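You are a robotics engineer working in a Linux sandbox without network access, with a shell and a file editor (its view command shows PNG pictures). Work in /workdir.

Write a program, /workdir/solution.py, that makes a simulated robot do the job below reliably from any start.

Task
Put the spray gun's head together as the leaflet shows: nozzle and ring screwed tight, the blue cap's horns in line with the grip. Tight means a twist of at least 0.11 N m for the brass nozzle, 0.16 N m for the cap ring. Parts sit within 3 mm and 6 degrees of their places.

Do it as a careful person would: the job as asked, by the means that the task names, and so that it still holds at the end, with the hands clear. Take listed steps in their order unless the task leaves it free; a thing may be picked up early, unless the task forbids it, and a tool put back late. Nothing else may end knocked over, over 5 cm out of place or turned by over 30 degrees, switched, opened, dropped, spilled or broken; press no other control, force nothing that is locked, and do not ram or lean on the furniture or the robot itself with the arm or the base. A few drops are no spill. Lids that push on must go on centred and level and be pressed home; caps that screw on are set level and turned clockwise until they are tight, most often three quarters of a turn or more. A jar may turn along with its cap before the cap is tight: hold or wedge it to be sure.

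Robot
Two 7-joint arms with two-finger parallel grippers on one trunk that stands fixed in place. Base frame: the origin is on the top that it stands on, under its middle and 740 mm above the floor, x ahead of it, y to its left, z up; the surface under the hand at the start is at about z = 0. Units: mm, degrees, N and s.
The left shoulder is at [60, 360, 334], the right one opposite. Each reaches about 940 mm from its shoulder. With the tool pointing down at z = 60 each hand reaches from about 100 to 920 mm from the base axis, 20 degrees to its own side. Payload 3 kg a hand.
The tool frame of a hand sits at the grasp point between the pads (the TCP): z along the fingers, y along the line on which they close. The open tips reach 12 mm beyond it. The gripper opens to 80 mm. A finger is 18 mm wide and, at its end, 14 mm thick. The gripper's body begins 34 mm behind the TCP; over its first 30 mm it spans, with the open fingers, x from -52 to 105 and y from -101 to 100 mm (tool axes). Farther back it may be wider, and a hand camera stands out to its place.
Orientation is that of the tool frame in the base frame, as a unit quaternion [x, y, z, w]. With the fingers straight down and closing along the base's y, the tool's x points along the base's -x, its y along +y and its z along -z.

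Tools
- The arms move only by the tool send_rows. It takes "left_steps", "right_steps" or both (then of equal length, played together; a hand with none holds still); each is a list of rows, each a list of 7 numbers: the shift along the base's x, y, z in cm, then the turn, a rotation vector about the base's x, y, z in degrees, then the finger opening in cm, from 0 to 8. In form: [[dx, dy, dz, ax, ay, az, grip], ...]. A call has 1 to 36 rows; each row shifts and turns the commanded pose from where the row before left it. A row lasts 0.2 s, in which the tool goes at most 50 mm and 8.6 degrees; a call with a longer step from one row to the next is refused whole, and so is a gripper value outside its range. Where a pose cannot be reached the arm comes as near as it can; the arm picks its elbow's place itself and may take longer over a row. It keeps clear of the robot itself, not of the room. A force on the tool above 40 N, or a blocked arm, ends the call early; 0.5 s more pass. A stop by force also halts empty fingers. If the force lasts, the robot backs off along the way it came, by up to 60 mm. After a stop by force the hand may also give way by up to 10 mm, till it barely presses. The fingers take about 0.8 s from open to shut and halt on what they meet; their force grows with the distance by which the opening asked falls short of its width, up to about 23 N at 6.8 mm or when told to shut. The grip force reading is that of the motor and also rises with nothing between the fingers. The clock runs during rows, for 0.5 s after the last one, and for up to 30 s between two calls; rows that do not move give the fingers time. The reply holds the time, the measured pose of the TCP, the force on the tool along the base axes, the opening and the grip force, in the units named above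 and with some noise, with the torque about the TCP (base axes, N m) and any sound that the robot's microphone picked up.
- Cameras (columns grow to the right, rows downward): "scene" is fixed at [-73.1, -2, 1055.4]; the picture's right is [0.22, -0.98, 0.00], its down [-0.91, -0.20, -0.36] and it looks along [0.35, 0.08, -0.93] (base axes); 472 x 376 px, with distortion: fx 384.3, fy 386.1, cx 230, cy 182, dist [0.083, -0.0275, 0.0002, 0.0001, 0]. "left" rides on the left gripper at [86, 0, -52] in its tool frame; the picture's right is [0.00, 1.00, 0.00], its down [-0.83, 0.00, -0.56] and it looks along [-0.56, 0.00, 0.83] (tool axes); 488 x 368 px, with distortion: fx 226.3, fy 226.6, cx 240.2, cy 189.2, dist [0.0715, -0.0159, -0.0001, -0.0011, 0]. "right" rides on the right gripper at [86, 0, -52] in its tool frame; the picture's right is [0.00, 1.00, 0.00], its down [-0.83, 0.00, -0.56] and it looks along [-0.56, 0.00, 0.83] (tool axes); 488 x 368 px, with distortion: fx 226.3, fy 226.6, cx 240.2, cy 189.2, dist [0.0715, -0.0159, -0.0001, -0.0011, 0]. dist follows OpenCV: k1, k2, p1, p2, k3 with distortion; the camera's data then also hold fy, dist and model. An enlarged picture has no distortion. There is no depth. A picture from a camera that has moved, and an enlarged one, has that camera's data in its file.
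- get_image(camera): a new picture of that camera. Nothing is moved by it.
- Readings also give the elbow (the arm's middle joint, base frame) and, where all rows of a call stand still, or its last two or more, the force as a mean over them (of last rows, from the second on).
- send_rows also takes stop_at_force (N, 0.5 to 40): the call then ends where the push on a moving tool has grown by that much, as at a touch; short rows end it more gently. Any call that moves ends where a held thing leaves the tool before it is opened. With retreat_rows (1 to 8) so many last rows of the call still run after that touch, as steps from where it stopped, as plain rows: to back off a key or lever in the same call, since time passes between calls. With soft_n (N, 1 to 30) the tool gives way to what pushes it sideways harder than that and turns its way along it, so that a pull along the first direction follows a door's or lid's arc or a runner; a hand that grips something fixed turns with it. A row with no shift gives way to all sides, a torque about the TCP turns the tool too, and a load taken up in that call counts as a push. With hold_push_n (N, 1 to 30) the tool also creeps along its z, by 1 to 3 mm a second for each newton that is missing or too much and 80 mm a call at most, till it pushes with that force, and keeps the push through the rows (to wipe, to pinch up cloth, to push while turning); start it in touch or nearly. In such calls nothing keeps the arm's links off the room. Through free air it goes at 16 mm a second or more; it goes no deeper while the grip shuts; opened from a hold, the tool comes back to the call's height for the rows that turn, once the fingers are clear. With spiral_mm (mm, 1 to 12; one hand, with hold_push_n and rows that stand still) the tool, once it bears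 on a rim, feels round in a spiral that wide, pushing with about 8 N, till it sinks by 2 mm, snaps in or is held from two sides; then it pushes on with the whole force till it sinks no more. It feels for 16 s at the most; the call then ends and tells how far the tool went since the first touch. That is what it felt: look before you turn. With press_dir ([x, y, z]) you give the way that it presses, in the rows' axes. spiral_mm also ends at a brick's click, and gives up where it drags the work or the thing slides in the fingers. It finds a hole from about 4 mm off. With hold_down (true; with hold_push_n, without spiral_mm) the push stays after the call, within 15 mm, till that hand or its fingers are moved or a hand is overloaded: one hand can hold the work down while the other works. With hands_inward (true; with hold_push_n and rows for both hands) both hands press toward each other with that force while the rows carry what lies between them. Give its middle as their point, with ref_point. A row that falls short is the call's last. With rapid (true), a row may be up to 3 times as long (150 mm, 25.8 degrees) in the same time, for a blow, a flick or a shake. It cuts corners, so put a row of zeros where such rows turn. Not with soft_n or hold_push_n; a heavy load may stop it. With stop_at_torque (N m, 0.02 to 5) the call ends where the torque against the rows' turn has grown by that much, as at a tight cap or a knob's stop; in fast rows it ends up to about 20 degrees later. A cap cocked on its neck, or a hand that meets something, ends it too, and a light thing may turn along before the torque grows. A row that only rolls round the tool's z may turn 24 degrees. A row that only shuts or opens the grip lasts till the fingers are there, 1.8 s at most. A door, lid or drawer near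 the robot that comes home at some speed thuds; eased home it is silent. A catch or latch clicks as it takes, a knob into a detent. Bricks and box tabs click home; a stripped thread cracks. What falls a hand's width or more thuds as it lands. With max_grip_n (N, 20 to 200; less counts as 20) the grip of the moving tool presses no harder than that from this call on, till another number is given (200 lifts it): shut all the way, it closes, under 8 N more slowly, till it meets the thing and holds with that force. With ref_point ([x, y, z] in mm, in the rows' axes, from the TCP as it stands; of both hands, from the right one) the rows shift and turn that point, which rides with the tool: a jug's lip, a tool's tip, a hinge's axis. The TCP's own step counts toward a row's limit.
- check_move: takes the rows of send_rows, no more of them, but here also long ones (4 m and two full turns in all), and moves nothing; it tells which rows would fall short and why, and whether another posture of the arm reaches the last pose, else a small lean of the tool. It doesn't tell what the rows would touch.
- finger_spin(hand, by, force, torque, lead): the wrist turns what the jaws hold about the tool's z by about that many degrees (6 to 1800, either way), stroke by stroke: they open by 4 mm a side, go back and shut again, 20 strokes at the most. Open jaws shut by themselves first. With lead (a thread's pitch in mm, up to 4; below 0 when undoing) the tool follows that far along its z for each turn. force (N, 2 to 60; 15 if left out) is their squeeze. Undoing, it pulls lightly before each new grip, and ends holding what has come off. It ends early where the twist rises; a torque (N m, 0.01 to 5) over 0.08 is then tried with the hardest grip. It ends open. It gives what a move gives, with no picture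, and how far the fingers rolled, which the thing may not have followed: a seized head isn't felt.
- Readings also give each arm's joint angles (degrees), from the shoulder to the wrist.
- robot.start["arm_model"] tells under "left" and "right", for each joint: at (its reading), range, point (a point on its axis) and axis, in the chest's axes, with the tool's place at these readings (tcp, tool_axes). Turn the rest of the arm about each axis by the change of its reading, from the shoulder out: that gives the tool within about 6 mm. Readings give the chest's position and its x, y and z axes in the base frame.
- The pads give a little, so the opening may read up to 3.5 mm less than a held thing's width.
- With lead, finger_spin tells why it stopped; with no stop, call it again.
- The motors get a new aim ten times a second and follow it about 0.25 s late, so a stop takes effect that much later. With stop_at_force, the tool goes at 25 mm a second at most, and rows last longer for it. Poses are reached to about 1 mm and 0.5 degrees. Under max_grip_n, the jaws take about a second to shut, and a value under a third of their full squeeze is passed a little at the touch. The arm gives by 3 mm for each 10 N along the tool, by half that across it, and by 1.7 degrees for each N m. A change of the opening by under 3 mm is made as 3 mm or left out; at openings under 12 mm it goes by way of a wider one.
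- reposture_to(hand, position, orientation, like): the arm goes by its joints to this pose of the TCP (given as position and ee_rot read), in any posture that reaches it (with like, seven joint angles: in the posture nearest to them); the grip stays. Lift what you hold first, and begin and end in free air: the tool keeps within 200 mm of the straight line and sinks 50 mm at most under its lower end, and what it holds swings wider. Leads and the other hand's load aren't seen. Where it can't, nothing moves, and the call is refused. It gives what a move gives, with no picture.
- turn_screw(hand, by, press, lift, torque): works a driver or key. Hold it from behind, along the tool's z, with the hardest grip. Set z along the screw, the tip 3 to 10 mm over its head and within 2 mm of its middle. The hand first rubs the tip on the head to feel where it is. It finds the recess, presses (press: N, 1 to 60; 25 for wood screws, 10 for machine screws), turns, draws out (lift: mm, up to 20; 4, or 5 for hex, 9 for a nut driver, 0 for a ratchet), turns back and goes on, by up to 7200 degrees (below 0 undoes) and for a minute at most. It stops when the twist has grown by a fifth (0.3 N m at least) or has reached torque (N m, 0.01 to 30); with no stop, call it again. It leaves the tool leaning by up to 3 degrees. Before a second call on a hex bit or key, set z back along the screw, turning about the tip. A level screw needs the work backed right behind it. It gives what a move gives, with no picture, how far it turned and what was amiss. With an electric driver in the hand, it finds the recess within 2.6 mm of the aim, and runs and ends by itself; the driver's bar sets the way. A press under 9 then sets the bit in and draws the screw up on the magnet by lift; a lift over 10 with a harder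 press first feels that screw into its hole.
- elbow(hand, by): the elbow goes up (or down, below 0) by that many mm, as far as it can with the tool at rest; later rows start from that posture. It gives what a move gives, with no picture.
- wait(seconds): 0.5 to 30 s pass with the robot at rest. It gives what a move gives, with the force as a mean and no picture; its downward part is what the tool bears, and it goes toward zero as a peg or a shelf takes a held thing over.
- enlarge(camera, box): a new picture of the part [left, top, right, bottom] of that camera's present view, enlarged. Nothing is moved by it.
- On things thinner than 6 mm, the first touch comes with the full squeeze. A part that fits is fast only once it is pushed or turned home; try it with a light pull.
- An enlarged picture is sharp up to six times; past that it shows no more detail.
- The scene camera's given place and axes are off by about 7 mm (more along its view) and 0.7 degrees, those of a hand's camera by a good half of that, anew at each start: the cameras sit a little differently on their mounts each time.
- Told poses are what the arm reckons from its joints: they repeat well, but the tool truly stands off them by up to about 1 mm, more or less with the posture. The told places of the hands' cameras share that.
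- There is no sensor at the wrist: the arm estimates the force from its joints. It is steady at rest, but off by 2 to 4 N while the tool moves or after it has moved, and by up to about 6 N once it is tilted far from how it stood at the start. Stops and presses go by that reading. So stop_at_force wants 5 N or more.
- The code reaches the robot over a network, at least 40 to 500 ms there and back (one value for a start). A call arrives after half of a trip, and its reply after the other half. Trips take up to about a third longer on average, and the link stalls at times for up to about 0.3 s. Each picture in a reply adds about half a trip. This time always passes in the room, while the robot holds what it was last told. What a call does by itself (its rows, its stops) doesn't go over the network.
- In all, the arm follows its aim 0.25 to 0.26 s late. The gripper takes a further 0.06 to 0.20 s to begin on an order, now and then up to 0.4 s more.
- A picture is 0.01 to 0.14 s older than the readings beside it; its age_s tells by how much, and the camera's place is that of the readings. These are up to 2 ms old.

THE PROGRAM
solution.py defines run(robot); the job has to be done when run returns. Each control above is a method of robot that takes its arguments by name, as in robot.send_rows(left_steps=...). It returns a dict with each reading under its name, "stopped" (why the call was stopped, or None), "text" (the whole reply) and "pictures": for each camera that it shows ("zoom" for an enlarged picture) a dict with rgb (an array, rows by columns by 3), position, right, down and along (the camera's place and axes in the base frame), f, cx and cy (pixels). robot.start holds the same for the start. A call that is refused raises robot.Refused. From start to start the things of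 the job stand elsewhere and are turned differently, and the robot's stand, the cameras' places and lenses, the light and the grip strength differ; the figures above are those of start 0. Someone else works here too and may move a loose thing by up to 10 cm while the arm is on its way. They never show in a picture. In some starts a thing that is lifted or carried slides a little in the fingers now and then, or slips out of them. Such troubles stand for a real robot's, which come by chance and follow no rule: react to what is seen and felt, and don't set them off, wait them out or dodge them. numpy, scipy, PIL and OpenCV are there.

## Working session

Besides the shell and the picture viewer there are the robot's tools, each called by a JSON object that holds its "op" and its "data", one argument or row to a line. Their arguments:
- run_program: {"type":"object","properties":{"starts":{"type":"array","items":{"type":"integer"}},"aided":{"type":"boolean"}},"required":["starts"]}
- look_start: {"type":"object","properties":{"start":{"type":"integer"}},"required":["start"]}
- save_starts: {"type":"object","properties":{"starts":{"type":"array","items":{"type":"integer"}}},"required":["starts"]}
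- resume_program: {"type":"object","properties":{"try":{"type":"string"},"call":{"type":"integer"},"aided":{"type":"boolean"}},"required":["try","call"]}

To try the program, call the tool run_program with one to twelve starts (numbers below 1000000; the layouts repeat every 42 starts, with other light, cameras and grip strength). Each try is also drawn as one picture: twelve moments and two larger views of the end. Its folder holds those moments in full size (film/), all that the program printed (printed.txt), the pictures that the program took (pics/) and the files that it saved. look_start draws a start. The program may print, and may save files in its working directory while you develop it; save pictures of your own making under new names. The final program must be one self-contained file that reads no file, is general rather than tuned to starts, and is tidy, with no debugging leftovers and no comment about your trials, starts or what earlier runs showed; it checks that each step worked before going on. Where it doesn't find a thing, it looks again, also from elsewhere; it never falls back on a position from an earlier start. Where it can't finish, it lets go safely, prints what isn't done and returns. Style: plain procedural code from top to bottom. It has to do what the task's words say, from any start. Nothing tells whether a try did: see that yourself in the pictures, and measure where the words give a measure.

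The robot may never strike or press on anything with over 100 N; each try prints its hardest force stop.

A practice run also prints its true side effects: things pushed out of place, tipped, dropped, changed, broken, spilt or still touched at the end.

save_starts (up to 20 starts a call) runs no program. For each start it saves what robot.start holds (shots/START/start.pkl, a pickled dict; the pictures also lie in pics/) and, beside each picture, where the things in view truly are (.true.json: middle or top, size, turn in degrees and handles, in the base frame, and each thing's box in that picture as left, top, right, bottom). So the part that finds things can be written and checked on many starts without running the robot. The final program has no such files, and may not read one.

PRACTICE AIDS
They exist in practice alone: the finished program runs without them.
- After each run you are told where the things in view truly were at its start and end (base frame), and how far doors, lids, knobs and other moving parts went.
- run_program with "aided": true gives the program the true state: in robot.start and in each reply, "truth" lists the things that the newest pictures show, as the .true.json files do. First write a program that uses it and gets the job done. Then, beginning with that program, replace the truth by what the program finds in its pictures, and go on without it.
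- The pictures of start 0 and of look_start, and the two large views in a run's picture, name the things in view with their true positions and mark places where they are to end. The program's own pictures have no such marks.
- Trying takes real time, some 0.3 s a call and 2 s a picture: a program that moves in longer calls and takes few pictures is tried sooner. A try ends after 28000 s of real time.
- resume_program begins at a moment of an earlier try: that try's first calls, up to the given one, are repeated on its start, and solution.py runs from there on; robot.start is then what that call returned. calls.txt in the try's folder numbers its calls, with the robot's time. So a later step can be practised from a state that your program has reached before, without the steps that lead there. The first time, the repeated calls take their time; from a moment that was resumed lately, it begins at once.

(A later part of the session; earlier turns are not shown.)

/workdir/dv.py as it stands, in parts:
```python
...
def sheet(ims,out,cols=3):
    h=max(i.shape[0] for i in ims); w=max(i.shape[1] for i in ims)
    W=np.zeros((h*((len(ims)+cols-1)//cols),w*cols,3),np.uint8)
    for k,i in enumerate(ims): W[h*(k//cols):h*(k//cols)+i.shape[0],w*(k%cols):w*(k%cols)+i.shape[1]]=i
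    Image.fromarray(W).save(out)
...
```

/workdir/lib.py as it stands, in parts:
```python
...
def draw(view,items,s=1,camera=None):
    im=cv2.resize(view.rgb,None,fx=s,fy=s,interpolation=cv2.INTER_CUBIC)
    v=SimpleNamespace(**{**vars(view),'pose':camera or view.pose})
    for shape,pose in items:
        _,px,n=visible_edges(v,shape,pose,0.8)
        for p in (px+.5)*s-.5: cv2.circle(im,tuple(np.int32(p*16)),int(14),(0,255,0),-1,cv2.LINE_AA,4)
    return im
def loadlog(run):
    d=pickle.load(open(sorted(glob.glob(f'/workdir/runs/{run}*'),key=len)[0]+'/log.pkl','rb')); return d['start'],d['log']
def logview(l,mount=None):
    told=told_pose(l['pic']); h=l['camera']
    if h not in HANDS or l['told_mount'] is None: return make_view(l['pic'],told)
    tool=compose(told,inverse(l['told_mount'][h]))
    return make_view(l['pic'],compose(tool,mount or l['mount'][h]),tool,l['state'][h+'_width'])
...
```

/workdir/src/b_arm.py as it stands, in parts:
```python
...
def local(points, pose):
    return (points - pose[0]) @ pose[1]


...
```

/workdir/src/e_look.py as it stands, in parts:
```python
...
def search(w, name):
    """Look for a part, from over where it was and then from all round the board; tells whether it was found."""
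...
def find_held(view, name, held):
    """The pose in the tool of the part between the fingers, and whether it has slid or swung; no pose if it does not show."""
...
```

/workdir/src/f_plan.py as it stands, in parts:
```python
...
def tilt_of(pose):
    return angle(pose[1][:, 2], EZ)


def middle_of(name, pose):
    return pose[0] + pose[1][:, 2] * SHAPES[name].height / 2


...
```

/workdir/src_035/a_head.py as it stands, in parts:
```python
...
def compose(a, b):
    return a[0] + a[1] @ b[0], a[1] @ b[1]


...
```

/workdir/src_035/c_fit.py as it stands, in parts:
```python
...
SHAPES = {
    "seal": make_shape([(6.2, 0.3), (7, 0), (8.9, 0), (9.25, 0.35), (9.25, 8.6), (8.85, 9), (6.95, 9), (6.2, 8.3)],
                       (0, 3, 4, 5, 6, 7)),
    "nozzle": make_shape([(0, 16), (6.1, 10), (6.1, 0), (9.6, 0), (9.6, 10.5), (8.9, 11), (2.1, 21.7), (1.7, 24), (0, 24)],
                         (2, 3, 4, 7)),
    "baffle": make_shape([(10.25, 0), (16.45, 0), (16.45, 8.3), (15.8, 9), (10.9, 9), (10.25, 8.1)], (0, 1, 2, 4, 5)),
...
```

```bash
cd /workdir; grep -v "recognise [bcr]" runs/036_start104/dbg.txt | sed -n '38,130p' | cut -c1-210
```

```text
  [42] 50.9 send_r r  p[307.6, -6.2, 198.1] F[0.8, 0.9, 0.0] T[0.04, 0.27, -0.14] w28.4/0.1 q[54, -7, 1, 149, 0, 38, 30]  
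   head [309.3  -4.9 149. ] [ 0.3 -0.   0. ] 0.63
   on gun seal [-0.1 -0.2  0.1] [-0.1 -0.3 -0. ] 0.6 0.07
SNAP 43 50.9
  [44] 56.2 repost r  p[461.9, -223.3, 226.3] F[0.7, 0.2, 0.3] T[-0.11, 0.31, -0.15] w28.4/0.1 q[13, -11, 4, 148, 9, 45, 4] dq0  
  [45] 58.2 repost r  p[458.9, -477.0, 256.5] F[0.3, 1.6, -0.5] T[-0.08, 0.1, -0.17] w28.4/0.1 q[-26, -15, 6, 147, 17, 52, -20] dq1  
  [46] 60.0 repost r  p[290.3, -724.7, 308.9] F[-0.1, 1.2, -0.1] T[-0.05, 0.13, -0.07] w28.4/0.0 q[-62, -18, 2, 141, 8, 59, -30] dq1  
  [47] 62.1 repost r  p[-16.4, -793.3, 364.3] F[0.9, 0.0, -0.1] T[0.12, 0.32, -0.03] w28.4/0.2 q[-101, -20, 1, 135, 0, 65, -40] dq1  
  [48] 64.1 send_r l  p[-17.3, 794.3, 364.5] F[0.4, -1.0, -0.1] T[0.27, -0.11, 0.0] w38.2/0.2 q[-101, -20, 1, 135, 0, 65, -40]  
  [49] 66.5 repost l  p[350.1, 745.6, 370.2] F[1.0, -0.4, 0.2] T[0.18, 0.02, -0.01] w38.2/0.0 q[-60, -13, 8, 127, -3, 65, -59] dq0  
  [50] 69.2 repost l  p[581.6, 414.3, 372.1] F[0.3, -1.0, 0.0] T[0.27, 0.0, -0.15] w38.2/0.0 q[-19, -7, 15, 120, -6, 65, -77] dq1  
  [51] 71.9 repost l  p[485.0, -14.2, 372.6] F[0.0, -0.8, 1.3] T[-0.06, 0.03, -0.1] w38.2/0.0 q[7, 0, 37, 113, -9, 65, -95] dq17  
  [52] 74.0 repost l  p[239.1, -268.9, 73.3] F[0.1, -1.3, -1.4] T[0.35, 0.0, -0.1] w38.2/0.0 q[48, 43, 26, 101, -3, 42, -89] dq1  
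   recognise nozzle [ 224.9 -271.7   18.8] 91 [76. 91. 99.]
   board [ 2.2 -0. ] [0.5]
   CHECK {'stopped': None, 'text': 'every row is in reach', 'every row is in reach': '', 'pictures': {}}
GRIP nozzle left False turning_grips [ 226.3 -271.    24.6] [-0.2 -0.1 -1. ] [ 0.4 -0.9  0. ] [ 0. 12.  6.] 17.9
  [55] 78.3 send_r l  p[238.4, -265.1, 72.8] F[0.3, -1.3, -0.6] T[0.38, -0.06, -0.11] w38.2/0.0 q[48, 42, 26, 106, -3, 35, -89]  
  [56] 80.9 send_r l {'stop_at_force': 12} p[226.3, -271.0, 24.0] F[0.1, -1.0, -0.4] T[0.37, -0.02, -0.06] w38.2/0.1 q[50, 48, 24, 103, -5, 31, -87]  
  [57] 81.9 send_r l  p[226.2, -270.9, 23.9] F[0.5, -2.0, -0.2] T[0.47, -0.02, -0.12] w23.4/36.6 q[50, 48, 24, 103, -5, 31, -87]  
  [58] 83.5 send_r l  p[237.4, -265.4, 87.1] F[1.4, -0.6, -1.2] T[0.15, -0.15, -0.04] w23.4/36.7 q[46, 40, 27, 106, -3, 36, -88]  
   held nozzle [-0.1 12.   5.3] | [ 0.8 12.   6. ] ax[  0.  -57.3] y-105 0.76 | [-10.4  12.   14.9] ax[  0.  -57.3] y-121 0.63
SNAP 59 83.5
  [60] 95.9 repost l  p[307.2, -239.5, 117.4] F[0.5, -1.5, -0.1] T[0.31, -0.01, -0.18] w23.4/37.0 q[52, 34, 16, 105, -2, 42, -102] dq2  
  [61] 97.1 repost l  p[379.6, -214.0, 74.1] F[-0.9, -1.5, -0.1] T[0.28, -0.19, -0.16] w23.4/36.7 q[60, 39, 0, 102, 0, 39, -119] dq2  
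   held nozzle [-0.1 12.   5.3] | [ 1.  11.9  5.8] ax[  0.  -57.3] y-105 0.80 | [-7.1 12.  12.3] ax[  0.  -57.3] y-81 0.65
  [63] 100.4 send_r l {'stop_at_force': 7} p[379.1, -213.6, 24.9] F[0.4, -0.9, 0.8] T[0.13, -0.01, -0.25] w23.4/37.0 q[60, 45, 1, 100, -1, 35, -118] stopped in row 7 (left hand): the force on the tool changed b
  [64] 101.5 wait l {'seconds': 0.5} p[379.0, -213.6, 24.9] F[0.3, -0.8, 0.7] T[0.11, -0.02, -0.23] w23.4/37.2 q[60, 45, 1, 100, -1, 35, -118]  
DOWN nozzle [ 379.9 -225.5   19. ] 89.13891063344187
  [65] 102.5 send_r l  p[379.0, -213.5, 24.8] F[0.4, -0.8, 0.5] T[0.14, -0.01, -0.25] w38.5/0.0 q[60, 45, 1, 100, -1, 35, -118]  
  [66] 103.6 wait l {'seconds': 0.5} p[379.0, -213.6, 24.8] F[0.3, -0.7, 0.5] T[0.15, -0.01, -0.22] w38.5/0.1 q[60, 45, 1, 100, -1, 35, -118]  
  [67] 105.0 send_r l  p[378.8, -214.1, 75.3] F[0.5, -1.5, -0.3] T[0.15, -0.06, -0.01] w38.5/0.0 q[59, 39, 2, 102, -2, 39, -118]  
   recognise nozzle [ 381.1 -214.    18.7] 89 [ 69.  93. 100.]
   board [0. 0.] [0.]
  [69] 109.6 send_r l  p[378.8, -214.1, 75.1] F[0.5, -1.6, -0.3] T[0.16, -0.07, -0.04] w33.5/0.0 q[59, 39, 2, 102, -2, 39, -118]  
  [70] 111.3 repost l  p[362.4, -201.0, 179.5] F[1.5, -0.7, -0.8] T[0.13, 0.0, -0.12] w33.5/0.0 q[79, 26, -21, 109, 26, 47, -94] dq4  
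  [71] 113.3 repost l  p[381.8, -197.8, 71.2] F[-0.1, -0.4, 0.5] T[0.21, -0.17, -0.05] w33.5/0.0 q[92, 41, -32, 111, 73, 30, -86] dq4  
   recognise nozzle [ 369.7 -222.7   18.8] 90 [13.  0.  0.]
The nozzle: it is not where it was seen. Beginning again.
SNAP 72 113.3
  [73] 116.1 repost l  p[489.7, -243.4, 251.7] F[-1.2, -1.0, -0.1] T[0.22, -0.24, 0.08] w33.5/0.0 q[63, 31, -14, 93, 41, 44, -67] dq3  
  [74] 119.6 repost l  p[395.9, -162.4, 358.2] F[2.1, -2.7, -2.2] T[0.51, 0.07, -0.18] w33.5/0.0 q[48, 26, 1, 79, 23, 97, 48] dq0  
   recognise nozzle [ 361.  -159.6   18.4] 91 [65. 96. 99.]
  [80] 131.9 repost l  p[364.5, -196.9, 65.5] F[0.7, -2.2, 0.8] T[0.16, 0.06, -0.09] w33.5/0.1 q[63, 57, 3, 68, -13, 89, -14] dq1  
   recognise nozzle [ 360.  -159.3   17.1] 89 [ 74.  92. 100.]
   board [0. 0.] [0.]
   CHECK {'stopped': None, 'text': 'every row is in reach', 'every row is in reach': '', 'pictures': {}}
GRIP nozzle left False turning_grips [ 361.  -168.1   24.8] [-0.1  0.6 -0.8] [ 1.   0.1 -0. ] [-7.2  0.   4.4] 16.1
  [83] 137.0 send_r l  p[364.3, -197.7, 64.7] F[-0.1, -1.8, 0.4] T[0.18, -0.07, -0.24] w33.5/0.0 q[64, 60, 2, 64, -13, 92, -14]  
  [84] 139.6 send_r l {'stop_at_force': 12} p[361.1, -168.0, 24.7] F[0.9, -2.0, 0.6] T[0.21, -0.06, 0.05] w33.5/0.0 q[62, 57, 3, 74, -14, 84, -13]  
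  [85] 140.6 send_r l  p[361.1, -168.0, 24.6] F[0.9, -2.1, 0.7] T[0.22, -0.06, 0.04] w18.7/37.2 q[62, 57, 3, 74, -14, 84, -13]  
  [86] 142.2 send_r l  p[364.1, -197.5, 79.6] F[0.8, -0.7, -0.9] T[0.14, -0.01, -0.07] w18.7/36.7 q[63, 58, 3, 65, -13, 93, -14]  
   held nozzle [-7.2 -0.   4.2] | [-6.4  0.1  5.2] ax[46.9  0.1] y-180 0.85 | [-6.2  0.1  5.2] ax[47.2  0.1] y-180 0.84
SNAP 87 142.2
  [88] 151.1 repost l  p[364.0, -204.0, 118.4] F[0.2, -1.8, -3.0] T[0.31, 0.21, -0.3] w18.7/36.8 q[56, 50, 4, 72, 6, 88, 14] dq0  
  [89] 152.6 repost l  p[387.0, -213.6, 76.6] F[0.4, -2.2, -1.6] T[0.31, 0.08, 0.04] w18.7/36.6 q[49, 51, 6, 79, 24, 73, 42] dq1  
   held nozzle [-7.2 -0.   4.2] | [-6.5  0.1  5.3] ax[47.  0.] y-180 0.84 | [-6.4  0.1  5.3] ax[47.2  0.1] y-180 0.83
  [91] 155.5 send_r l {'stop_at_force': 7} p[387.5, -213.9, 26.7] F[0.1, -1.2, -2.4] T[0.11, 0.05, -0.03] w18.7/37.1 q[49, 57, 6, 76, 24, 70, 40]  
DOWN nozzle [ 389.9 -213.8   18.7] 90.61261828246444
  [92] 156.7 send_r l  p[387.4, -214.1, 27.0] F[0.4, -1.7, -1.9] T[0.4, 0.08, 0.13] w33.5/0.0 q[49, 57, 6, 76, 24, 71, 41]  
  [93] 157.8 wait l {'seconds': 0.5} p[387.4, -214.1, 27.0] F[0.6, -1.7, -1.8] T[0.38, 0.08, 0.14] w33.5/0.0 q[49, 57, 6, 76, 24, 71, 41]  
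  [94] 159.2 send_r l  p[387.2, -214.0, 76.6] F[0.4, -1.9, -3.1] T[0.39, 0.05, -0.08] w33.5/0.1 q[49, 52, 6, 78, 23, 74, 42]  
   recognise nozzle [ 377.9 -213.6   16.9] 90 [76. 94. 99.]
   board [0. 0.] [0.]
  [96] 164.5 repost l  p[391.9, -207.2, 106.9] F[0.8, -1.2, -3.2] T[0.2, 0.1, -0.01] w33.5/0.1 q[59, 40, -1, 93, 9, 57, 56] dq1  
  [97] 165.8 repost l  p[380.0, -214.2, 74.9] F[0.8, -0.2, 1.3] T[0.14, 0.1, 0.0] w33.5/0.2 q[70, 38, -9, 105, -5, 33, 67] dq0  
   recognise nozzle [ 377.2 -213.9   18.6] 88 [81. 92. 99.]
   board [0.7 0. ] [0.9]
   CHECK {'stopped': None, 'text': 'every row is in reach', 'every row is in reach': '', 'pictures': {}}
GRIP nozzle left False turning_grips [ 385.8 -213.9   27.8] [ 0.1 -0.  -1. ] [ 0.  1. -0.] [-2.2  0.   9.8] 8.1
  [100] 170.4 send_r l  p[379.1, -214.5, 76.7] F[0.5, 0.4, -0.5] T[0.09, -0.01, -0.06] w33.5/0.0 q[69, 38, -8, 105, -4, 34, 66]  
  [101] 173.1 send_r l {'stop_at_force': 12} p[385.1, -214.0, 27.3] F[1.3, -0.6, -0.1] T[0.06, -0.02, -0.05] w33.5/0.1 q[68, 44, -7, 103, -3, 30, 66]  
  [102] 174.1 send_r l  p[385.0, -214.0, 27.2] F[1.3, -0.6, 0.0] T[0.05, 0.0, -0.06] w18.4/37.4 q[68, 44, -7, 103, -3, 30, 66]  
  [103] 175.7 send_r l  p[378.5, -213.9, 91.6] F[0.6, 0.0, 0.4] T[0.05, 0.1, -0.15] w18.4/37.3 q[69, 36, -8, 106, -4, 35, 66]  
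   held nozzle [-3.  -0.   9.4] | [-3.2  0.1  9.3] ax[56.7  0. ] y-180 0.70 | [-4.4  0.1  9.7] ax[57.2  0. ] y180 0.78
SNAP 104 175.7
  [105] 187.6 repost l  p[385.7, -216.9, 78.0] F[-0.2, -1.2, 1.3] T[0.22, -0.1, -0.08] w18.4/37.0 q[62, 39, -1, 103, -2, 36, 32] dq0  
   held nozzle [-4.4  0.1  9.7] | [-4.3  0.1  9.6] ax[57.2  0. ] y180 0.78 | [-4.1  0.1  9.5] ax[57.2  0. ] y-180 0.78
  [107] 190.6 send_r l {'stop_at_force': 7} p[385.8, -217.8, 27.6] F[0.7, 0.6, 0.8] T[0.1, 0.07, -0.18] w18.4/36.8 q[62, 45, -1, 101, -2, 32, 32]  
DOWN nozzle [ 390.  -220.1   18.3] 89.71470309949693
  [108] 191.6 send_r l  p[385.8, -217.8, 27.6] F[0.6, 0.6, 1.0] T[0.1, 0.06, -0.18] w33.5/0.1 q[62, 45, -1, 101, -2, 32, 32]  
  [109] 192.7 wait l {'seconds': 0.5} p[385.8, -217.8, 27.6] F[0.7, 0.6, 1.0] T[0.1, 0.06, -0.18] w33.5/0.1 q[62, 45, -1, 101, -2, 32, 32]  
  [110] 194.1 send_r l  p[385.4, -217.6, 77.8] F[0.6, -1.0, 0.2] T[0.28, -0.09, 0.01] w33.5/0.1 q[61, 39, -1, 103, -2, 36, 32]  
   recognise nozzle [ 378.1 -213.8   18.4] 88 [83. 96. 99.]
   board [0.  0.4] [0.6]
  [112] 198.9 repost l  p[376.5, -213.8, 73.8] F[1.3, 0.1, 1.3] T[0.06, 0.08, -0.03] w33.5/0.0 q[64, 37, -2, 107, -4, 30, 34] dq0  
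   recognise nozzle [ 378.4 -214.3   18. ] 91 [79. 94. 99.]
   board [0.1 3.4] [0.9]
   CHECK {'stopped': None, 'text': 'every row is in reach', 'every row is in reach': '', 'pictures': {}}
GRIP nozzle left False turning_grips [ 380.9 -215.8   24.7] [ 0.3 -0.2 -0.9] [ 0.5  0.9 -0. ] [-6.5 -0.   9.1] 4.2
  [115] 203.6 send_r l  p[366.8, -207.8, 71.7] F[0.1, -0.8, 0.8] T[0.06, -0.05, -0.06] w33.5/0.1 q[75, 36, -13, 116, -13, 13, 47]  
  [116] 206.2 send_r l {'stop_at_force': 12} p[381.2, -216.3, 23.9] F[-0.7, -1.1, 1.0] T[0.24, 0.1, 0.06] w33.5/0.1 q[73, 44, -12, 111, -12, 10, 46]  
  [117] 207.2 send_r l  p[381.0, -216.4, 24.0] F[0.0, -1.7, 1.0] T[0.21, 0.02, 0.04] w18.7/37.0 q[73, 44, -12, 110, -12, 11, 46]  
```

```bash
cd /workdir; cat t8.py t9.py | head -60; ls -d runs/*start24 runs/*start66; for d in runs/*_start24; do echo $d; grep -h "GRIP\|The head is\|Stopping" $d/dbg.txt $d/printed.txt 2>/dev/null| cut -c1-60; done; grep -v "recognise [bcr]" runs/036_start104/dbg.txt | sed -n '131,160p' | cut -c1-210
```

```text
from lib import *
import lib,sys
def firstsnap(run,n):
    d=pickle.load(open(f'/workdir/runs/{run}/log.pkl','rb')); k=max(k for k in d['snaps'] if k<=n); return loadw(run,k)
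if __name__=='__main__':
  for run,n,name in (('028_start18',49,'nozzle'),('028_start24',65,'nozzle'),('028_start41',57,'nozzle'),('028_start21',10,'seal')):
    w=firstsnap(run,n-1)
    if name not in w.parts: w=firstsnap(run,n-25)
    pose=w.parts[name]; print('==',run,middle_of(name,pose),'axis',pose[1][:,2],'rel gun',local(middle_of(name,pose),w.gun),'beside',beside_board(w,middle_of(name,pose)).round(1))
    for seating in (True,False):
        st=[]
        for tool,origins,rotation,costs,width in grip_families(name,pose,seating):
            positions=pose[0]-origins@tool.T; widths=(width-1,width+8)
            gap=tip_gap(w,positions,tool,widths); cost=np.where(gap>1,costs,np.inf); k=cost.argmin()
            if not np.isfinite(cost[k]): st.append((99,gap.max(),0,0,0,0,0,0,0,width)); continue
            way = positions[k] + np.array([0 * EZ, -tool[:, 2] * STAND_OFF / 2, -tool[:, 2] * STAND_OFF, EZ * 25, EZ * STAND_OFF]); R=np.tile(tool,(5,1,1))
            body=place_balls(HAND_BALLS,way,R); f=place_balls(np.vstack([finger_balls(x) for x in widths]),way,R)
            st.append((cost[k],gap[k],ground_gap(w,body).min()-4,gun_gap(w,body).min()-6,room_gap(w,body).min()-6,parts_gap(w,body,name).min()-3,gun_gap(w,f).min()-3,room_gap(w,f).min()-4,parts_gap(w,f,name).min()-2,width))
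        st=np.array(st); ok=st[st[:,0]<99] if len(st) else st
        print(seating,len(st),len(ok),'maxgap',st[:,1].max() if len(st) else None,'grips',len(find_grips(w,name,pose,seating)))
        if len(ok): print(ok[np.argsort(-ok[:,2:9].min(1))][:3].round(1))
from t8 import *
def state(run,name,k=-1):
    d=pickle.load(open(f'runs/{run}/log.pkl','rb'))
    w=loadw(run,sorted(d['snaps'])[k]); w.failures=[]
    for a in w.arms.values(): a.blocked=[]
    w.parts=next(l['parts'] for l in d['log'] if l['parts'] and len(l['parts'])>=4 and name in l['parts'])
    return w
if __name__=='__main__':
  for run,name in (('028_start21','seal'),('028_start18','nozzle'),('028_start18','cap'),('028_start24','nozzle'),('028_start41','nozzle'),('028_start7','cap'),('028_start19','ring')):
    w=state(run,name); t=time.time()
    opts=plan_pick(w,name,w.parts[name]); print('==',run,name,len(opts),'%.1fs'%(time.time()-t),w.fitters)
    for o in opts[:4]: print('  ',o.hand,o.grip.family.__name__,'%.1f %.1f'%(o.cost,o.grip.cost),'z',o.pose[1][:,2],'y',o.pose[1][:,1],'w%.1f'%o.grip.width,o.joints.round(),'axis in tool',o.pose[1].T@w.parts[name][1][:,2])
runs/019_start24
runs/020_start24
runs/028_start24
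runs/029_start24
runs/019_start24
runs/020_start24
runs/028_start24
GRIP seal left False [ 151.2 -197.2   20.6] [-0.2 -0.2 -1. ]
GRIP seal left True [303.8   8.3  14.1] [ 0. -0. -1.] [ 0.5 
Stopping: the nozzle could not be put on. Not done: nozzle, 
runs/029_start24
GRIP seal left False turning_grips [ 154.5 -198.2   19.9] [-
GRIP seal left True seating_grips [304.1   8.1  14.2] [ 0. -
GRIP nozzle right False carrying_grips [ 356.9 -370.9   25. 
GRIP nozzle right False turning_grips [456.3 -22.9  16.3] [ 
GRIP nozzle left True seating_grips [457.2 -19.7  12.9] [ 0.
GRIP baffle left True seating_grips [219.9 -58.3  17.2] [ 0.
GRIP cap right False turning_grips [ 366.1 -542.8   26.8] [-
GRIP cap left True seating_grips [477.7 -21.3  16.8] [-0.  0
GRIP ring right False turning_grips [ 282.2 -645.7   22. ] [
GRIP ring left True seating_grips [477.2 -22.5  20. ] [ 0.  
The head is together: nozzle and ring are tight, and the hor
  [118] 208.8 send_r l  p[366.5, -207.7, 86.1] F[-0.3, -0.1, 1.1] T[0.02, -0.03, -0.1] w18.7/37.2 q[75, 34, -13, 117, -13, 15, 47]  
   held nozzle [-6.3  0.   8.3] | [-5.7  0.1  7.9] ax[54.4 -0. ] y-180 0.81 | [-5.9  0.2 12. ] ax[44.7 -0.2] y-180 0.84
SNAP 119 208.8
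  [120] 213.5 repost r  p[300.2, -672.0, 456.6] F[0.2, -0.3, -0.4] T[0.06, 0.18, 0.01] w28.4/0.2 q[-53, -30, 1, 130, 0, 80, -40] dq0  
  [121] 215.7 repost r  p[382.1, -387.8, 537.9] F[0.1, 0.3, -1.2] T[0.03, 0.21, 0.04] w28.4/0.1 q[-4, -40, 0, 125, 0, 95, -40] dq1  
  [122] 217.4 repost l  p[352.3, -213.7, 169.6] F[-0.7, -0.6, 0.9] T[-0.03, -0.02, -0.15] w0.0/25.9 q[73, 25, -8, 112, -21, 36, 23] dq4 stopped (left hand): the held thing left the tool; the commanded pose is n
  [123] 218.5 wait l {'seconds': 0.5} p[352.5, -212.6, 168.7] F[-0.5, -0.6, 0.5] T[-0.03, -0.1, -0.18] w0.0/25.8 q[73, 25, -8, 112, -21, 36, 23]  
The nozzle: it has slipped out of the fingers. Beginning again.
  [124] 219.7 send_r l  p[352.5, -212.6, 168.6] F[-0.4, -0.6, 0.5] T[-0.02, -0.1, -0.18] w33.1/0.0 q[73, 25, -8, 112, -21, 36, 23]  
SNAP 124 219.7
  [125] 222.0 repost l  p[376.5, -152.0, 357.7] F[2.1, -1.6, -2.4] T[0.32, 0.26, -0.2] w33.1/0.0 q[49, 22, 2, 85, 24, 95, 48] dq0  
   recognise nozzle [ 321.7 -129.5   15.6] 121 [82. 95. 99.]
The nozzle: no hand gets at it. Beginning again.
SNAP 130 222.0
  [131] 236.9 repost l  p[357.7, -100.0, 358.1] F[1.3, -3.1, -3.0] T[0.56, 0.06, -0.2] w33.1/0.1 q[47, 12, 1, 99, 23, 91, 44] dq0  
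  [136] 243.5 repost l  p[357.3, -3.0, 448.1] F[0.8, -2.1, -2.1] T[0.4, -0.19, -0.19] w33.1/0.1 q[43, -2, -2, 104, 21, 103, 41] dq3  
  [141] 251.0 repost l  p[271.7, 247.5, 327.7] F[0.4, -3.8, -1.6] T[0.62, -0.05, -0.12] w33.1/0.0 q[22, -36, -3, 151, 9, 95, 19] dq0  
  [144] 253.7 repost l  p[339.7, 393.9, 384.3] F[0.2, -2.3, -1.3] T[0.45, -0.12, 0.07] w33.1/0.1 q[-9, -40, -2, 146, 4, 90, -11] dq0  
  [145] 255.5 repost l  p[298.9, 561.1, 457.3] F[-0.6, -1.3, 0.2] T[0.27, -0.07, -0.15] w33.1/0.0 q[-41, -45, 0, 140, 0, 85, -41] dq1  
  [146] 257.7 repost r  p[269.1, -249.8, 331.4] F[3.3, -0.1, 1.0] T[0.28, 0.33, -0.05] w28.4/0.0 q[22, -37, -2, 151, 9, 96, 18] dq0  
   recognise nozzle [ 320.  -125.8   15.8] 120 [81. 94. 99.]
The nozzle: no hand gets at it. Beginning again.
SNAP 150 257.7
  [151] 271.8 repost r  p[353.4, -94.5, 361.2] F[2.8, 0.4, 0.8] T[0.19, 0.39, -0.05] w28.4/0.1 q[27, -11, 6, 125, 18, 94, 29] dq4  
  [156] 278.5 repost r  p[354.5, 0.4, 451.1] F[1.3, 0.2, -0.7] T[0.33, 0.44, -0.03] w28.4/0.0 q[30, -2, 10, 103, 21, 104, 41] dq10  
  [161] 285.1 repost r  p[268.5, 249.9, 331.2] F[3.1, -1.3, 0.2] T[0.34, 0.52, -0.01] w28.4/0.1 q[62, 26, 1, 83, 28, 87, 57] dq0  
  [164] 287.8 repost r  p[352.6, -19.9, 374.4] F[2.0, 0.8, 0.8] T[0.22, 0.5, 0.05] w28.4/0.1 q[48, -5, -7, 117, 18, 91, 38] dq6  
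  [165] 289.6 repost r  p[268.5, -250.4, 331.7] F[3.4, 0.8, 1.9] T[0.21, 0.51, 0.14] w28.4/0.1 q[22, -37, -2, 152, 9, 95, 19] dq1  
   recognise nozzle [ 320.  -125.9   15.8] 120 [81. 93. 99.]
The nozzle: no hand gets at it. Beginning again.ls: cannot access 'runs/*start66': No such file or directory
```

```bash
cd /workdir; cat > t30.py <<'EOF'
import glob,re,sys,numpy as np
for d in sorted(sum([glob.glob(f'runs/{r}_*') for r in sys.argv[1:]],[])):
    try: L=open(d+'/dbg.txt').read().split('\n')
    except: continue
    cur=None
    def out(end):
        global cur
        if cur and cur['fam']!='seating_grips': print(d[5:],cur['name'],cur['fam'][:4],cur['cost'],cur['held'][:1],cur['held'][1:][-1:],'zmax',cur['z'],'dist',round(cur['d']),end)
        cur=None
    for i,l in enumerate(L):
        if l.startswith('GRIP'):
            out('?'); p=l.split(); cur=dict(name=p[1],fam=p[4],cost=p[-1],held=[],z=0,d=0,p=None)
        elif cur:
            m=re.match(r'\s+\[(\d+)\].* p\[([^\]]*)\]',l)
            if m and cur['held'] and not re.search(r' w(7|8)\d\.',l) and re.search(r'(repost|send_r) '+'[lr]',l):
                wd=float(re.search(r' w([\d.]+)/([\d.]+)',l).group(2))
                if wd>5:
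                    p=np.array(eval(m.group(2))); cur['z']=max(cur['z'],round(p[2])); cur['d']+=0 if cur['p'] is None else np.linalg.norm(p-cur['p']); cur['p']=p
            if l.startswith('   held'):
                parts=l.split('|'); a=np.array([float(x) for x in re.findall(r'-?\d+\.?\d*',parts[0])]); k,lo=[[float(x) for x in re.findall(r'-?\d+\.?\d*',q)] for q in parts[1:]]
                best=lo if lo[-1]>k[-1]+0.04 else k
                cur['held'].append(f"{a[0]:.0f},{a[2]:.0f}>{best[0]:.0f},{best[2]:.0f} ax{best[3]:.0f}"+('S' if best is lo else ''))
            elif l.startswith('DOWN'):
                nxt=next(x for x in L[i:] if x.startswith('   recognise')); out('down %.0f -> '%float(l.split()[-1])+nxt.split(']')[1].split()[0])
            elif 'Beginning' in l: out(l[l.index(':'):-18].upper())
EOF
python3 t30.py 034 035 036 | grep nozzle
```

```text
034_start20 nozzle turn 8.9 ['-2,12>-4,12 ax57S'] ['-4,12>-4,12 ax57'] zmax 128 dist 105 down 89 -> 88
034_start20 nozzle turn 3.4 ['-6,9>-6,10 ax55'] ['-6,9>-9,16 ax44S'] zmax 180 dist 155 down 2 -> 3
034_start22 nozzle turn 4.7 ['7,12>7,11 ax-46'] ['7,12>6,12 ax-44S'] zmax 259 dist 429 down 22 -> 2
034_start23 nozzle carr 11.0 ['2,8>2,8 ax-18'] ['2,8>2,9 ax-19S'] zmax 180 dist 243 down 89 -> 90
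034_start23 nozzle turn 3.1 ['-6,10>-4,12 ax43S'] ['-4,12>-4,12 ax43'] zmax 127 dist 103 down 10 -> 14
034_start25 nozzle turn 2.6 ['-6,9>-8,13 ax49S'] ['-8,13>-8,14 ax48'] zmax 114 dist 121 down 9 -> 2
034_start26 nozzle turn 7.2 ['-4,10>-4,10 ax56'] ['-4,10>-4,11 ax57'] zmax 179 dist 155 down 34 -> 4
034_start27 nozzle carr 11.0 ['-10,6>-9,5 ax29'] ['-10,6>-14,8 ax29S'] zmax 180 dist 165 down 94 -> 89
034_start27 nozzle turn 6.3 [] [] zmax 0 dist 0 : IT HAS SLIPPED OUT OF THE FINGERS
034_start27 nozzle turn 14.9 ['-5,6>-5,6 ax51'] ['-5,6>-5,8 ax44S'] zmax 260 dist 423 down 104 -> 93
034_start27 nozzle turn 14.3 ['-5,6>-5,6 ax56'] ['-5,6>-5,6 ax56'] zmax 128 dist 149 down 90 -> 87
034_start27 nozzle turn 2.6 ['-8,10>-9,14 ax47S'] ['-9,14>-9,14 ax47'] zmax 115 dist 99 down 7 -> 2
034_start28 nozzle turn 18.1 ['-4,6>-4,6 ax-0'] ['-4,6>-7,7 ax-0S'] zmax 260 dist 325 down 90 -> 90
034_start28 nozzle turn 2.7 ['-6,10>-6,10 ax54'] [] zmax 324 dist 690 : IT HAS SLIPPED OUT OF THE FINGERS
034_start28 nozzle turn 14.3 ['4,4>4,4 ax-56'] ['4,4>4,4 ax-57S'] zmax 121 dist 113 down 85 -> 91
034_start28 nozzle turn 3.8 [] [] zmax 0 dist 0 : THE FINGERS DID NOT GET ROUND IT
034_start28 nozzle turn 2.6 ['-7,10>-9,14 ax47S'] [] zmax 88 dist 0 : IT HAS SLIPPED OUT OF THE FINGERS
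034_start28 nozzle turn 3.3 ['-7,9>-7,9 ax55'] [] zmax 105 dist 71 : IT HAS SLIPPED OUT OF THE FINGERS
034_start28 nozzle turn 14.3 ['-5,4>-6,4 ax56'] [] zmax 86 dist 0 : IT HAS SLIPPED OUT OF THE FINGERS
034_start28 nozzle turn 14.4 ['5,6>5,6 ax-54'] ['5,6>5,6 ax-55'] zmax 113 dist 98 down 91 -> 91
034_start28 nozzle turn 2.6 ['-6,9>-6,9 ax53'] ['-6,9>-10,14 ax44S'] zmax 222 dist 255 down 2 -> 3
034_start29 nozzle carr 10.2 ['10,3>8,3 ax-20S'] ['8,3>9,3 ax-20'] zmax 119 dist 115 down 92 -> 90
034_start29 nozzle turn 2.6 ['-7,9>-7,10 ax54'] ['-7,9>-10,12 ax52S'] zmax 118 dist 119 down 17 -> 8
034_start32 nozzle turn 5.8 ['-7,8>-8,8 ax56'] ['-7,8>-15,18 ax50S'] zmax 120 dist 141 down 12 -> 5
034_start34 nozzle carr 13.7 ['7,10>3,17 ax-0S'] ['7,10>-2,16 ax-0S'] zmax 128 dist 110 down 90 -> 89
034_start34 nozzle turn 2.3 ['-6,11>-6,12 ax50'] ['-6,11>-6,12 ax50'] zmax 113 dist 93 down 14 -> 3
034_start9 nozzle turn 4.5 ['-7,8>-8,8 ax56'] ['-7,8>-7,8 ax56'] zmax 316 dist 368 down 30 -> 4
035_start25 nozzle turn 2.6 ['-6,9>-6,9 ax53'] ['-6,9>-10,14 ax52S'] zmax 118 dist 144 down 16 -> 8
035_start36 nozzle turn 2.7 [] [] zmax 0 dist 0 : THE FINGERS DID NOT GET ROUND IT
035_start36 nozzle turn 14.5 ['6,4>6,4 ax-57'] ['6,4>6,4 ax-57'] zmax 73 dist 50 down 92 -> 88
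035_start36 nozzle turn 2.2 ['-6,10>-4,12 ax43S'] ['-4,12>-4,12 ax43'] zmax 178 dist 443 down 10 -> 13
035_start36 nozzle turn 14.4 ['5,7>6,7 ax-57'] ['5,7>6,7 ax-57S'] zmax 127 dist 107 down 93 -> 88
035_start36 nozzle turn 8.6 [] [] zmax 0 dist 0 : IT HAS SLIPPED OUT OF THE FINGERS
035_start36 nozzle turn 14.3 ['-5,3>-4,4 ax56'] ['-5,3>-4,4 ax56'] zmax 116 dist 125 down 90 -> 88
035_start36 nozzle turn 4.6 ['-6,11>-5,11 ax49'] ['-6,11>-6,12 ax49'] zmax 181 dist 315 down 10 -> 2
035_start37 nozzle turn 5.4 ['-11,8>-11,8 ax55'] ['-11,8>-11,9 ax54'] zmax 252 dist 306 down 23 -> 7
035_start38 nozzle turn 16.2 ['-3,6>-4,7 ax53S'] ['-4,7>-4,7 ax53'] zmax 128 dist 167 down 90 -> 89
035_start38 nozzle turn 7.1 ['6,11>6,10 ax-52'] ['6,11>6,10 ax-52'] zmax 120 dist 103 down 91 -> 88
035_start38 nozzle turn 2.7 ['-6,10>-6,10 ax53'] ['-6,10>-13,15 ax53S'] zmax 323 dist 619 down 19 -> 3
035_start39 nozzle turn 14.5 ['6,8>4,8 ax-57'] ['6,8>4,8 ax-57'] zmax 116 dist 212 down 89 -> 90
035_start39 nozzle turn 8.5 ['-1,9>-1,9 ax57'] ['-1,9>-1,9 ax57'] zmax 113 dist 103 down 33 -> 8
035_start40 nozzle turn 15.5 ['-1,7>-1,7 ax-55'] ['-1,7>-1,6 ax-55'] zmax 124 dist 145 down 92 -> 91
035_start40 nozzle turn 2.6 ['-6,10>-6,10 ax53'] ['-6,10>-12,14 ax56S'] zmax 266 dist 609 down 28 -> 7
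035_start44 nozzle turn 16.7 ['0,5>0,6 ax-0'] ['0,5>-1,7 ax-0S'] zmax 73 dist 46 down 90 -> 89
035_start44 nozzle turn 7.6 ['-3,12>-3,12 ax56'] ['-3,12>-4,12 ax56S'] zmax 125 dist 102 down 32 -> 3
035_start46 nozzle turn 3.5 ['-3,10>-4,10 ax53'] ['-3,10>-7,16 ax45S'] zmax 265 dist 312 down 3 -> 9
035_start53 nozzle turn 8.6 ['-3,11>-5,11 ax-47S'] ['-5,11>-4,11 ax-46S'] zmax 119 dist 134 down 26 -> 2
035_start58 nozzle turn 16.5 [] [] zmax 0 dist 0 : IT HAS SLIPPED OUT OF THE FINGERS
035_start58 nozzle turn 4.1 ['-8,10>-10,14 ax45S'] [] zmax 266 dist 583 : IT HAS SLIPPED OUT OF THE FINGERS
035_start68 nozzle turn 7.3 ['-2,10>-3,10 ax57'] ['-2,10>-6,11 ax57S'] zmax 179 dist 152 down 42 -> 3
036_start100 nozzle turn 16.5 ['-0,5>1,5 ax0'] ['-0,5>0,5 ax0'] zmax 180 dist 171 down 90 -> 89
036_start100 nozzle turn 2.7 ['-6,9>-6,13 ax44S'] ['-6,13>-7,13 ax44'] zmax 344 dist 519 down 6 -> 9
036_start101 nozzle turn 16.2 ['5,6>6,6 ax-53'] ['5,6>6,7 ax-53'] zmax 77 dist 50 down 90 -> 91
036_start101 nozzle turn 4.0 ['-6,9>-6,10 ax55'] ['-6,9>-11,19 ax44S'] zmax 344 dist 612 down 2 -> 2
036_start102 nozzle turn 14.3 ['5,2>5,3 ax-53'] ['5,2>6,2 ax-53'] zmax 129 dist 109 down 92 -> 90
036_start102 nozzle turn 3.6 ['-6,9>-6,13 ax44S'] ['-6,13>-11,14 ax51S'] zmax 180 dist 166 down 20 -> 6
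036_start103 nozzle turn 6.1 ['4,14>4,15 ax-40'] ['4,14>4,15 ax-39'] zmax 349 dist 523 down 15 -> 2
036_start104 nozzle turn 17.9 ['-0,5>1,6 ax0'] ['-0,5>1,6 ax0'] zmax 117 dist 137 down 89 -> 89
036_start104 nozzle turn 16.1 ['-7,4>-6,5 ax47'] ['-7,4>-6,5 ax47'] zmax 118 dist 99 down 91 -> 90
036_start104 nozzle turn 8.1 ['-3,9>-4,10 ax57S'] ['-4,10>-4,10 ax57'] zmax 78 dist 50 down 90 -> 88
036_start104 nozzle turn 4.2 ['-6,8>-6,8 ax54'] [] zmax 170 dist 0 : IT HAS SLIPPED OUT OF THE FINGERS
036_start105 nozzle turn 15.7 ['5,9>5,10 ax-57'] ['5,9>5,10 ax-57'] zmax 69 dist 49 down 91 -> 88
036_start105 nozzle turn 3.6 [] [] zmax 0 dist 0 : IT HAS SLIPPED OUT OF THE FINGERS
036_start105 nozzle turn 2.7 ['-6,10>-7,10 ax53'] ['-6,10>-10,15 ax45S'] zmax 410 dist 425 down 4 -> 7
036_start106 nozzle turn 4.2 ['5,10>6,10 ax-47'] ['5,10>6,11 ax-46'] zmax 260 dist 410 down 25 -> 2
036_start107 nozzle turn 11.7 [] [] zmax 0 dist 0 : IT HAS SLIPPED OUT OF THE FINGERS
036_start107 nozzle turn 8.1 ['1,10>-1,11 ax-42S'] ['-1,11>-1,10 ax-42'] zmax 181 dist 410 down 20 -> 2
036_start109 nozzle turn 3.0 ['-8,10>-8,11 ax54'] ['-8,10>-22,23 ax53S'] zmax 129 dist 77 : IT HAS SLIPPED OUT OF THE FINGERS
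036_start109 nozzle turn 14.4 ['-6,3>-6,4 ax47'] ['-6,3>-6,4 ax47'] zmax 124 dist 116 down 90 -> 92
036_start109 nozzle turn 6.2 ['-7,7>-7,7 ax56'] ['-7,7>-7,8 ax56'] zmax 120 dist 95 down 87 -> 89
036_start109 nozzle turn 5.2 [] [] zmax 0 dist 0 : IT HAS SLIPPED OUT OF THE FINGERS
036_start109 nozzle turn 2.6 [] [] zmax 0 dist 0 : IT HAS SLIPPED OUT OF THE FINGERS
036_start109 nozzle turn 2.6 ['-8,9>-8,10 ax53'] ['-8,9>-10,12 ax52S'] zmax 366 dist 354 down 17 -> 5
036_start110 nozzle turn 11.4 ['1,11>-1,10 ax56S'] ['-1,10>-1,10 ax56'] zmax 180 dist 158 down 30 -> 5
036_start111 nozzle carr 11.0 ['-10,6>-10,5 ax29'] ['-10,6>-10,5 ax29'] zmax 181 dist 169 down 89 -> 89
036_start111 nozzle turn 5.8 ['-5,10>-6,10 ax56'] ['-5,10>-6,11 ax56'] zmax 124 dist 113 down 28 -> 9
```

```bash
cd /workdir; cat > t31.py <<'EOF'
from lib import *
import lib,sys
ims=[]
for run in sys.argv[1:]:
    start,log=loadlog(run)
    L=[l for l in log if l['by']=='look_at_held' and l['held'] and any(abs(h[1][2,2])<0.9 for h in l['held'].values()) and 'seal' in l['seated'] and 'nozzle' not in l['seated']]
    for l in L[-2:]:
        v=logview(l); held=list(l['held'].values())[0]
        new,_=find_held(v,'nozzle',held)
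        t=[t for t in l['truth'] if t['name']=='brass nozzle']
        tool=v.tool
        print(run,l['n'],'truth mid in tool',local(np.array(t[0]['centre']),tool) if t else None,'tilt',t and t[0]['tilt'],'prior mid',middle_of('nozzle',held),'new mid',middle_of('nozzle',new),'tilt',tilt_of(compose(tool,new)).round(),'w',l['state'][l['camera']+'_width'])
        ims.append(draw(v,[(SHAPES['nozzle'],compose(tool,new))]))
sheet(ims,'v.png',4)
EOF
python3 t31.py 036_start101 036_start105 035_start38 034_start32 036_start102 035_start40 | grep -v "   held"
```

```text
036_start101 79 truth mid in tool [ 6.66 -0.63  7.  ] tilt 90 prior mid [ 4.93 -0.    5.68] new mid [5.84 0.05 6.31] tilt 89.0 w 18.7
036_start101 84 truth mid in tool [ 5.97 -0.42  6.7 ] tilt 26 prior mid [ 4.93 -0.    5.68] new mid [-1.59  0.12 11.07] tilt 2.0 w 18.7
036_start105 124 truth mid in tool [ 3.55 -1.07  5.85] tilt 90 prior mid [ 4.54 -0.    5.4 ] new mid [ 4.13 -0.06  5.74] tilt 90.0 w 18.7
036_start105 127 truth mid in tool [3.31 0.82 5.97] tilt 21 prior mid [ 4.54 -0.    5.4 ] new mid [-0.22 -0.02  7.32] tilt 4.0 w 18.7
035_start38 83 truth mid in tool [ 4.26 -0.85  5.64] tilt 90 prior mid [4.75 0.   5.57] new mid [ 4.71 -0.09  5.6 ] tilt 91.0 w 18.7
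035_start38 93 truth mid in tool [3.64 0.63 5.83] tilt 19 prior mid [4.75 0.   5.57] new mid [-2.27  0.05 10.15] tilt 19.0 w 18.7
034_start32 81 truth mid in tool [ 2.7  -1.75  6.22] tilt 90 prior mid [ 4.46 -0.    5.35] new mid [4.21 0.04 5.68] tilt 90.0 w 18.6
034_start32 84 truth mid in tool [ 3.6  -0.18  5.13] tilt 30 prior mid [ 4.46 -0.    5.35] new mid [-5.   -0.1  11.55] tilt 12.0 w 18.6
036_start102 80 truth mid in tool [3.62 0.57 4.84] tilt 90 prior mid [ 4.57 -0.    4.55] new mid [3.02 0.05 4.93] tilt 71.0 w 18.6
036_start102 83 truth mid in tool [4.49 0.55 4.23] tilt 25 prior mid [3.02 0.05 4.93] new mid [-0.19  0.09  8.4 ] tilt 19.0 w 18.6
035_start40 68 truth mid in tool [ 4.63 -0.83  5.23] tilt 90 prior mid [ 4.68 -0.    5.03] new mid [ 4.79 -0.1   5.24] tilt 90.0 w 18.5
035_start40 72 truth mid in tool [ 2.32 -0.65  8.04] tilt 22 prior mid [ 4.68 -0.    5.03] new mid [-0.28  0.02 10.71] tilt 28.0 w 17.9
```

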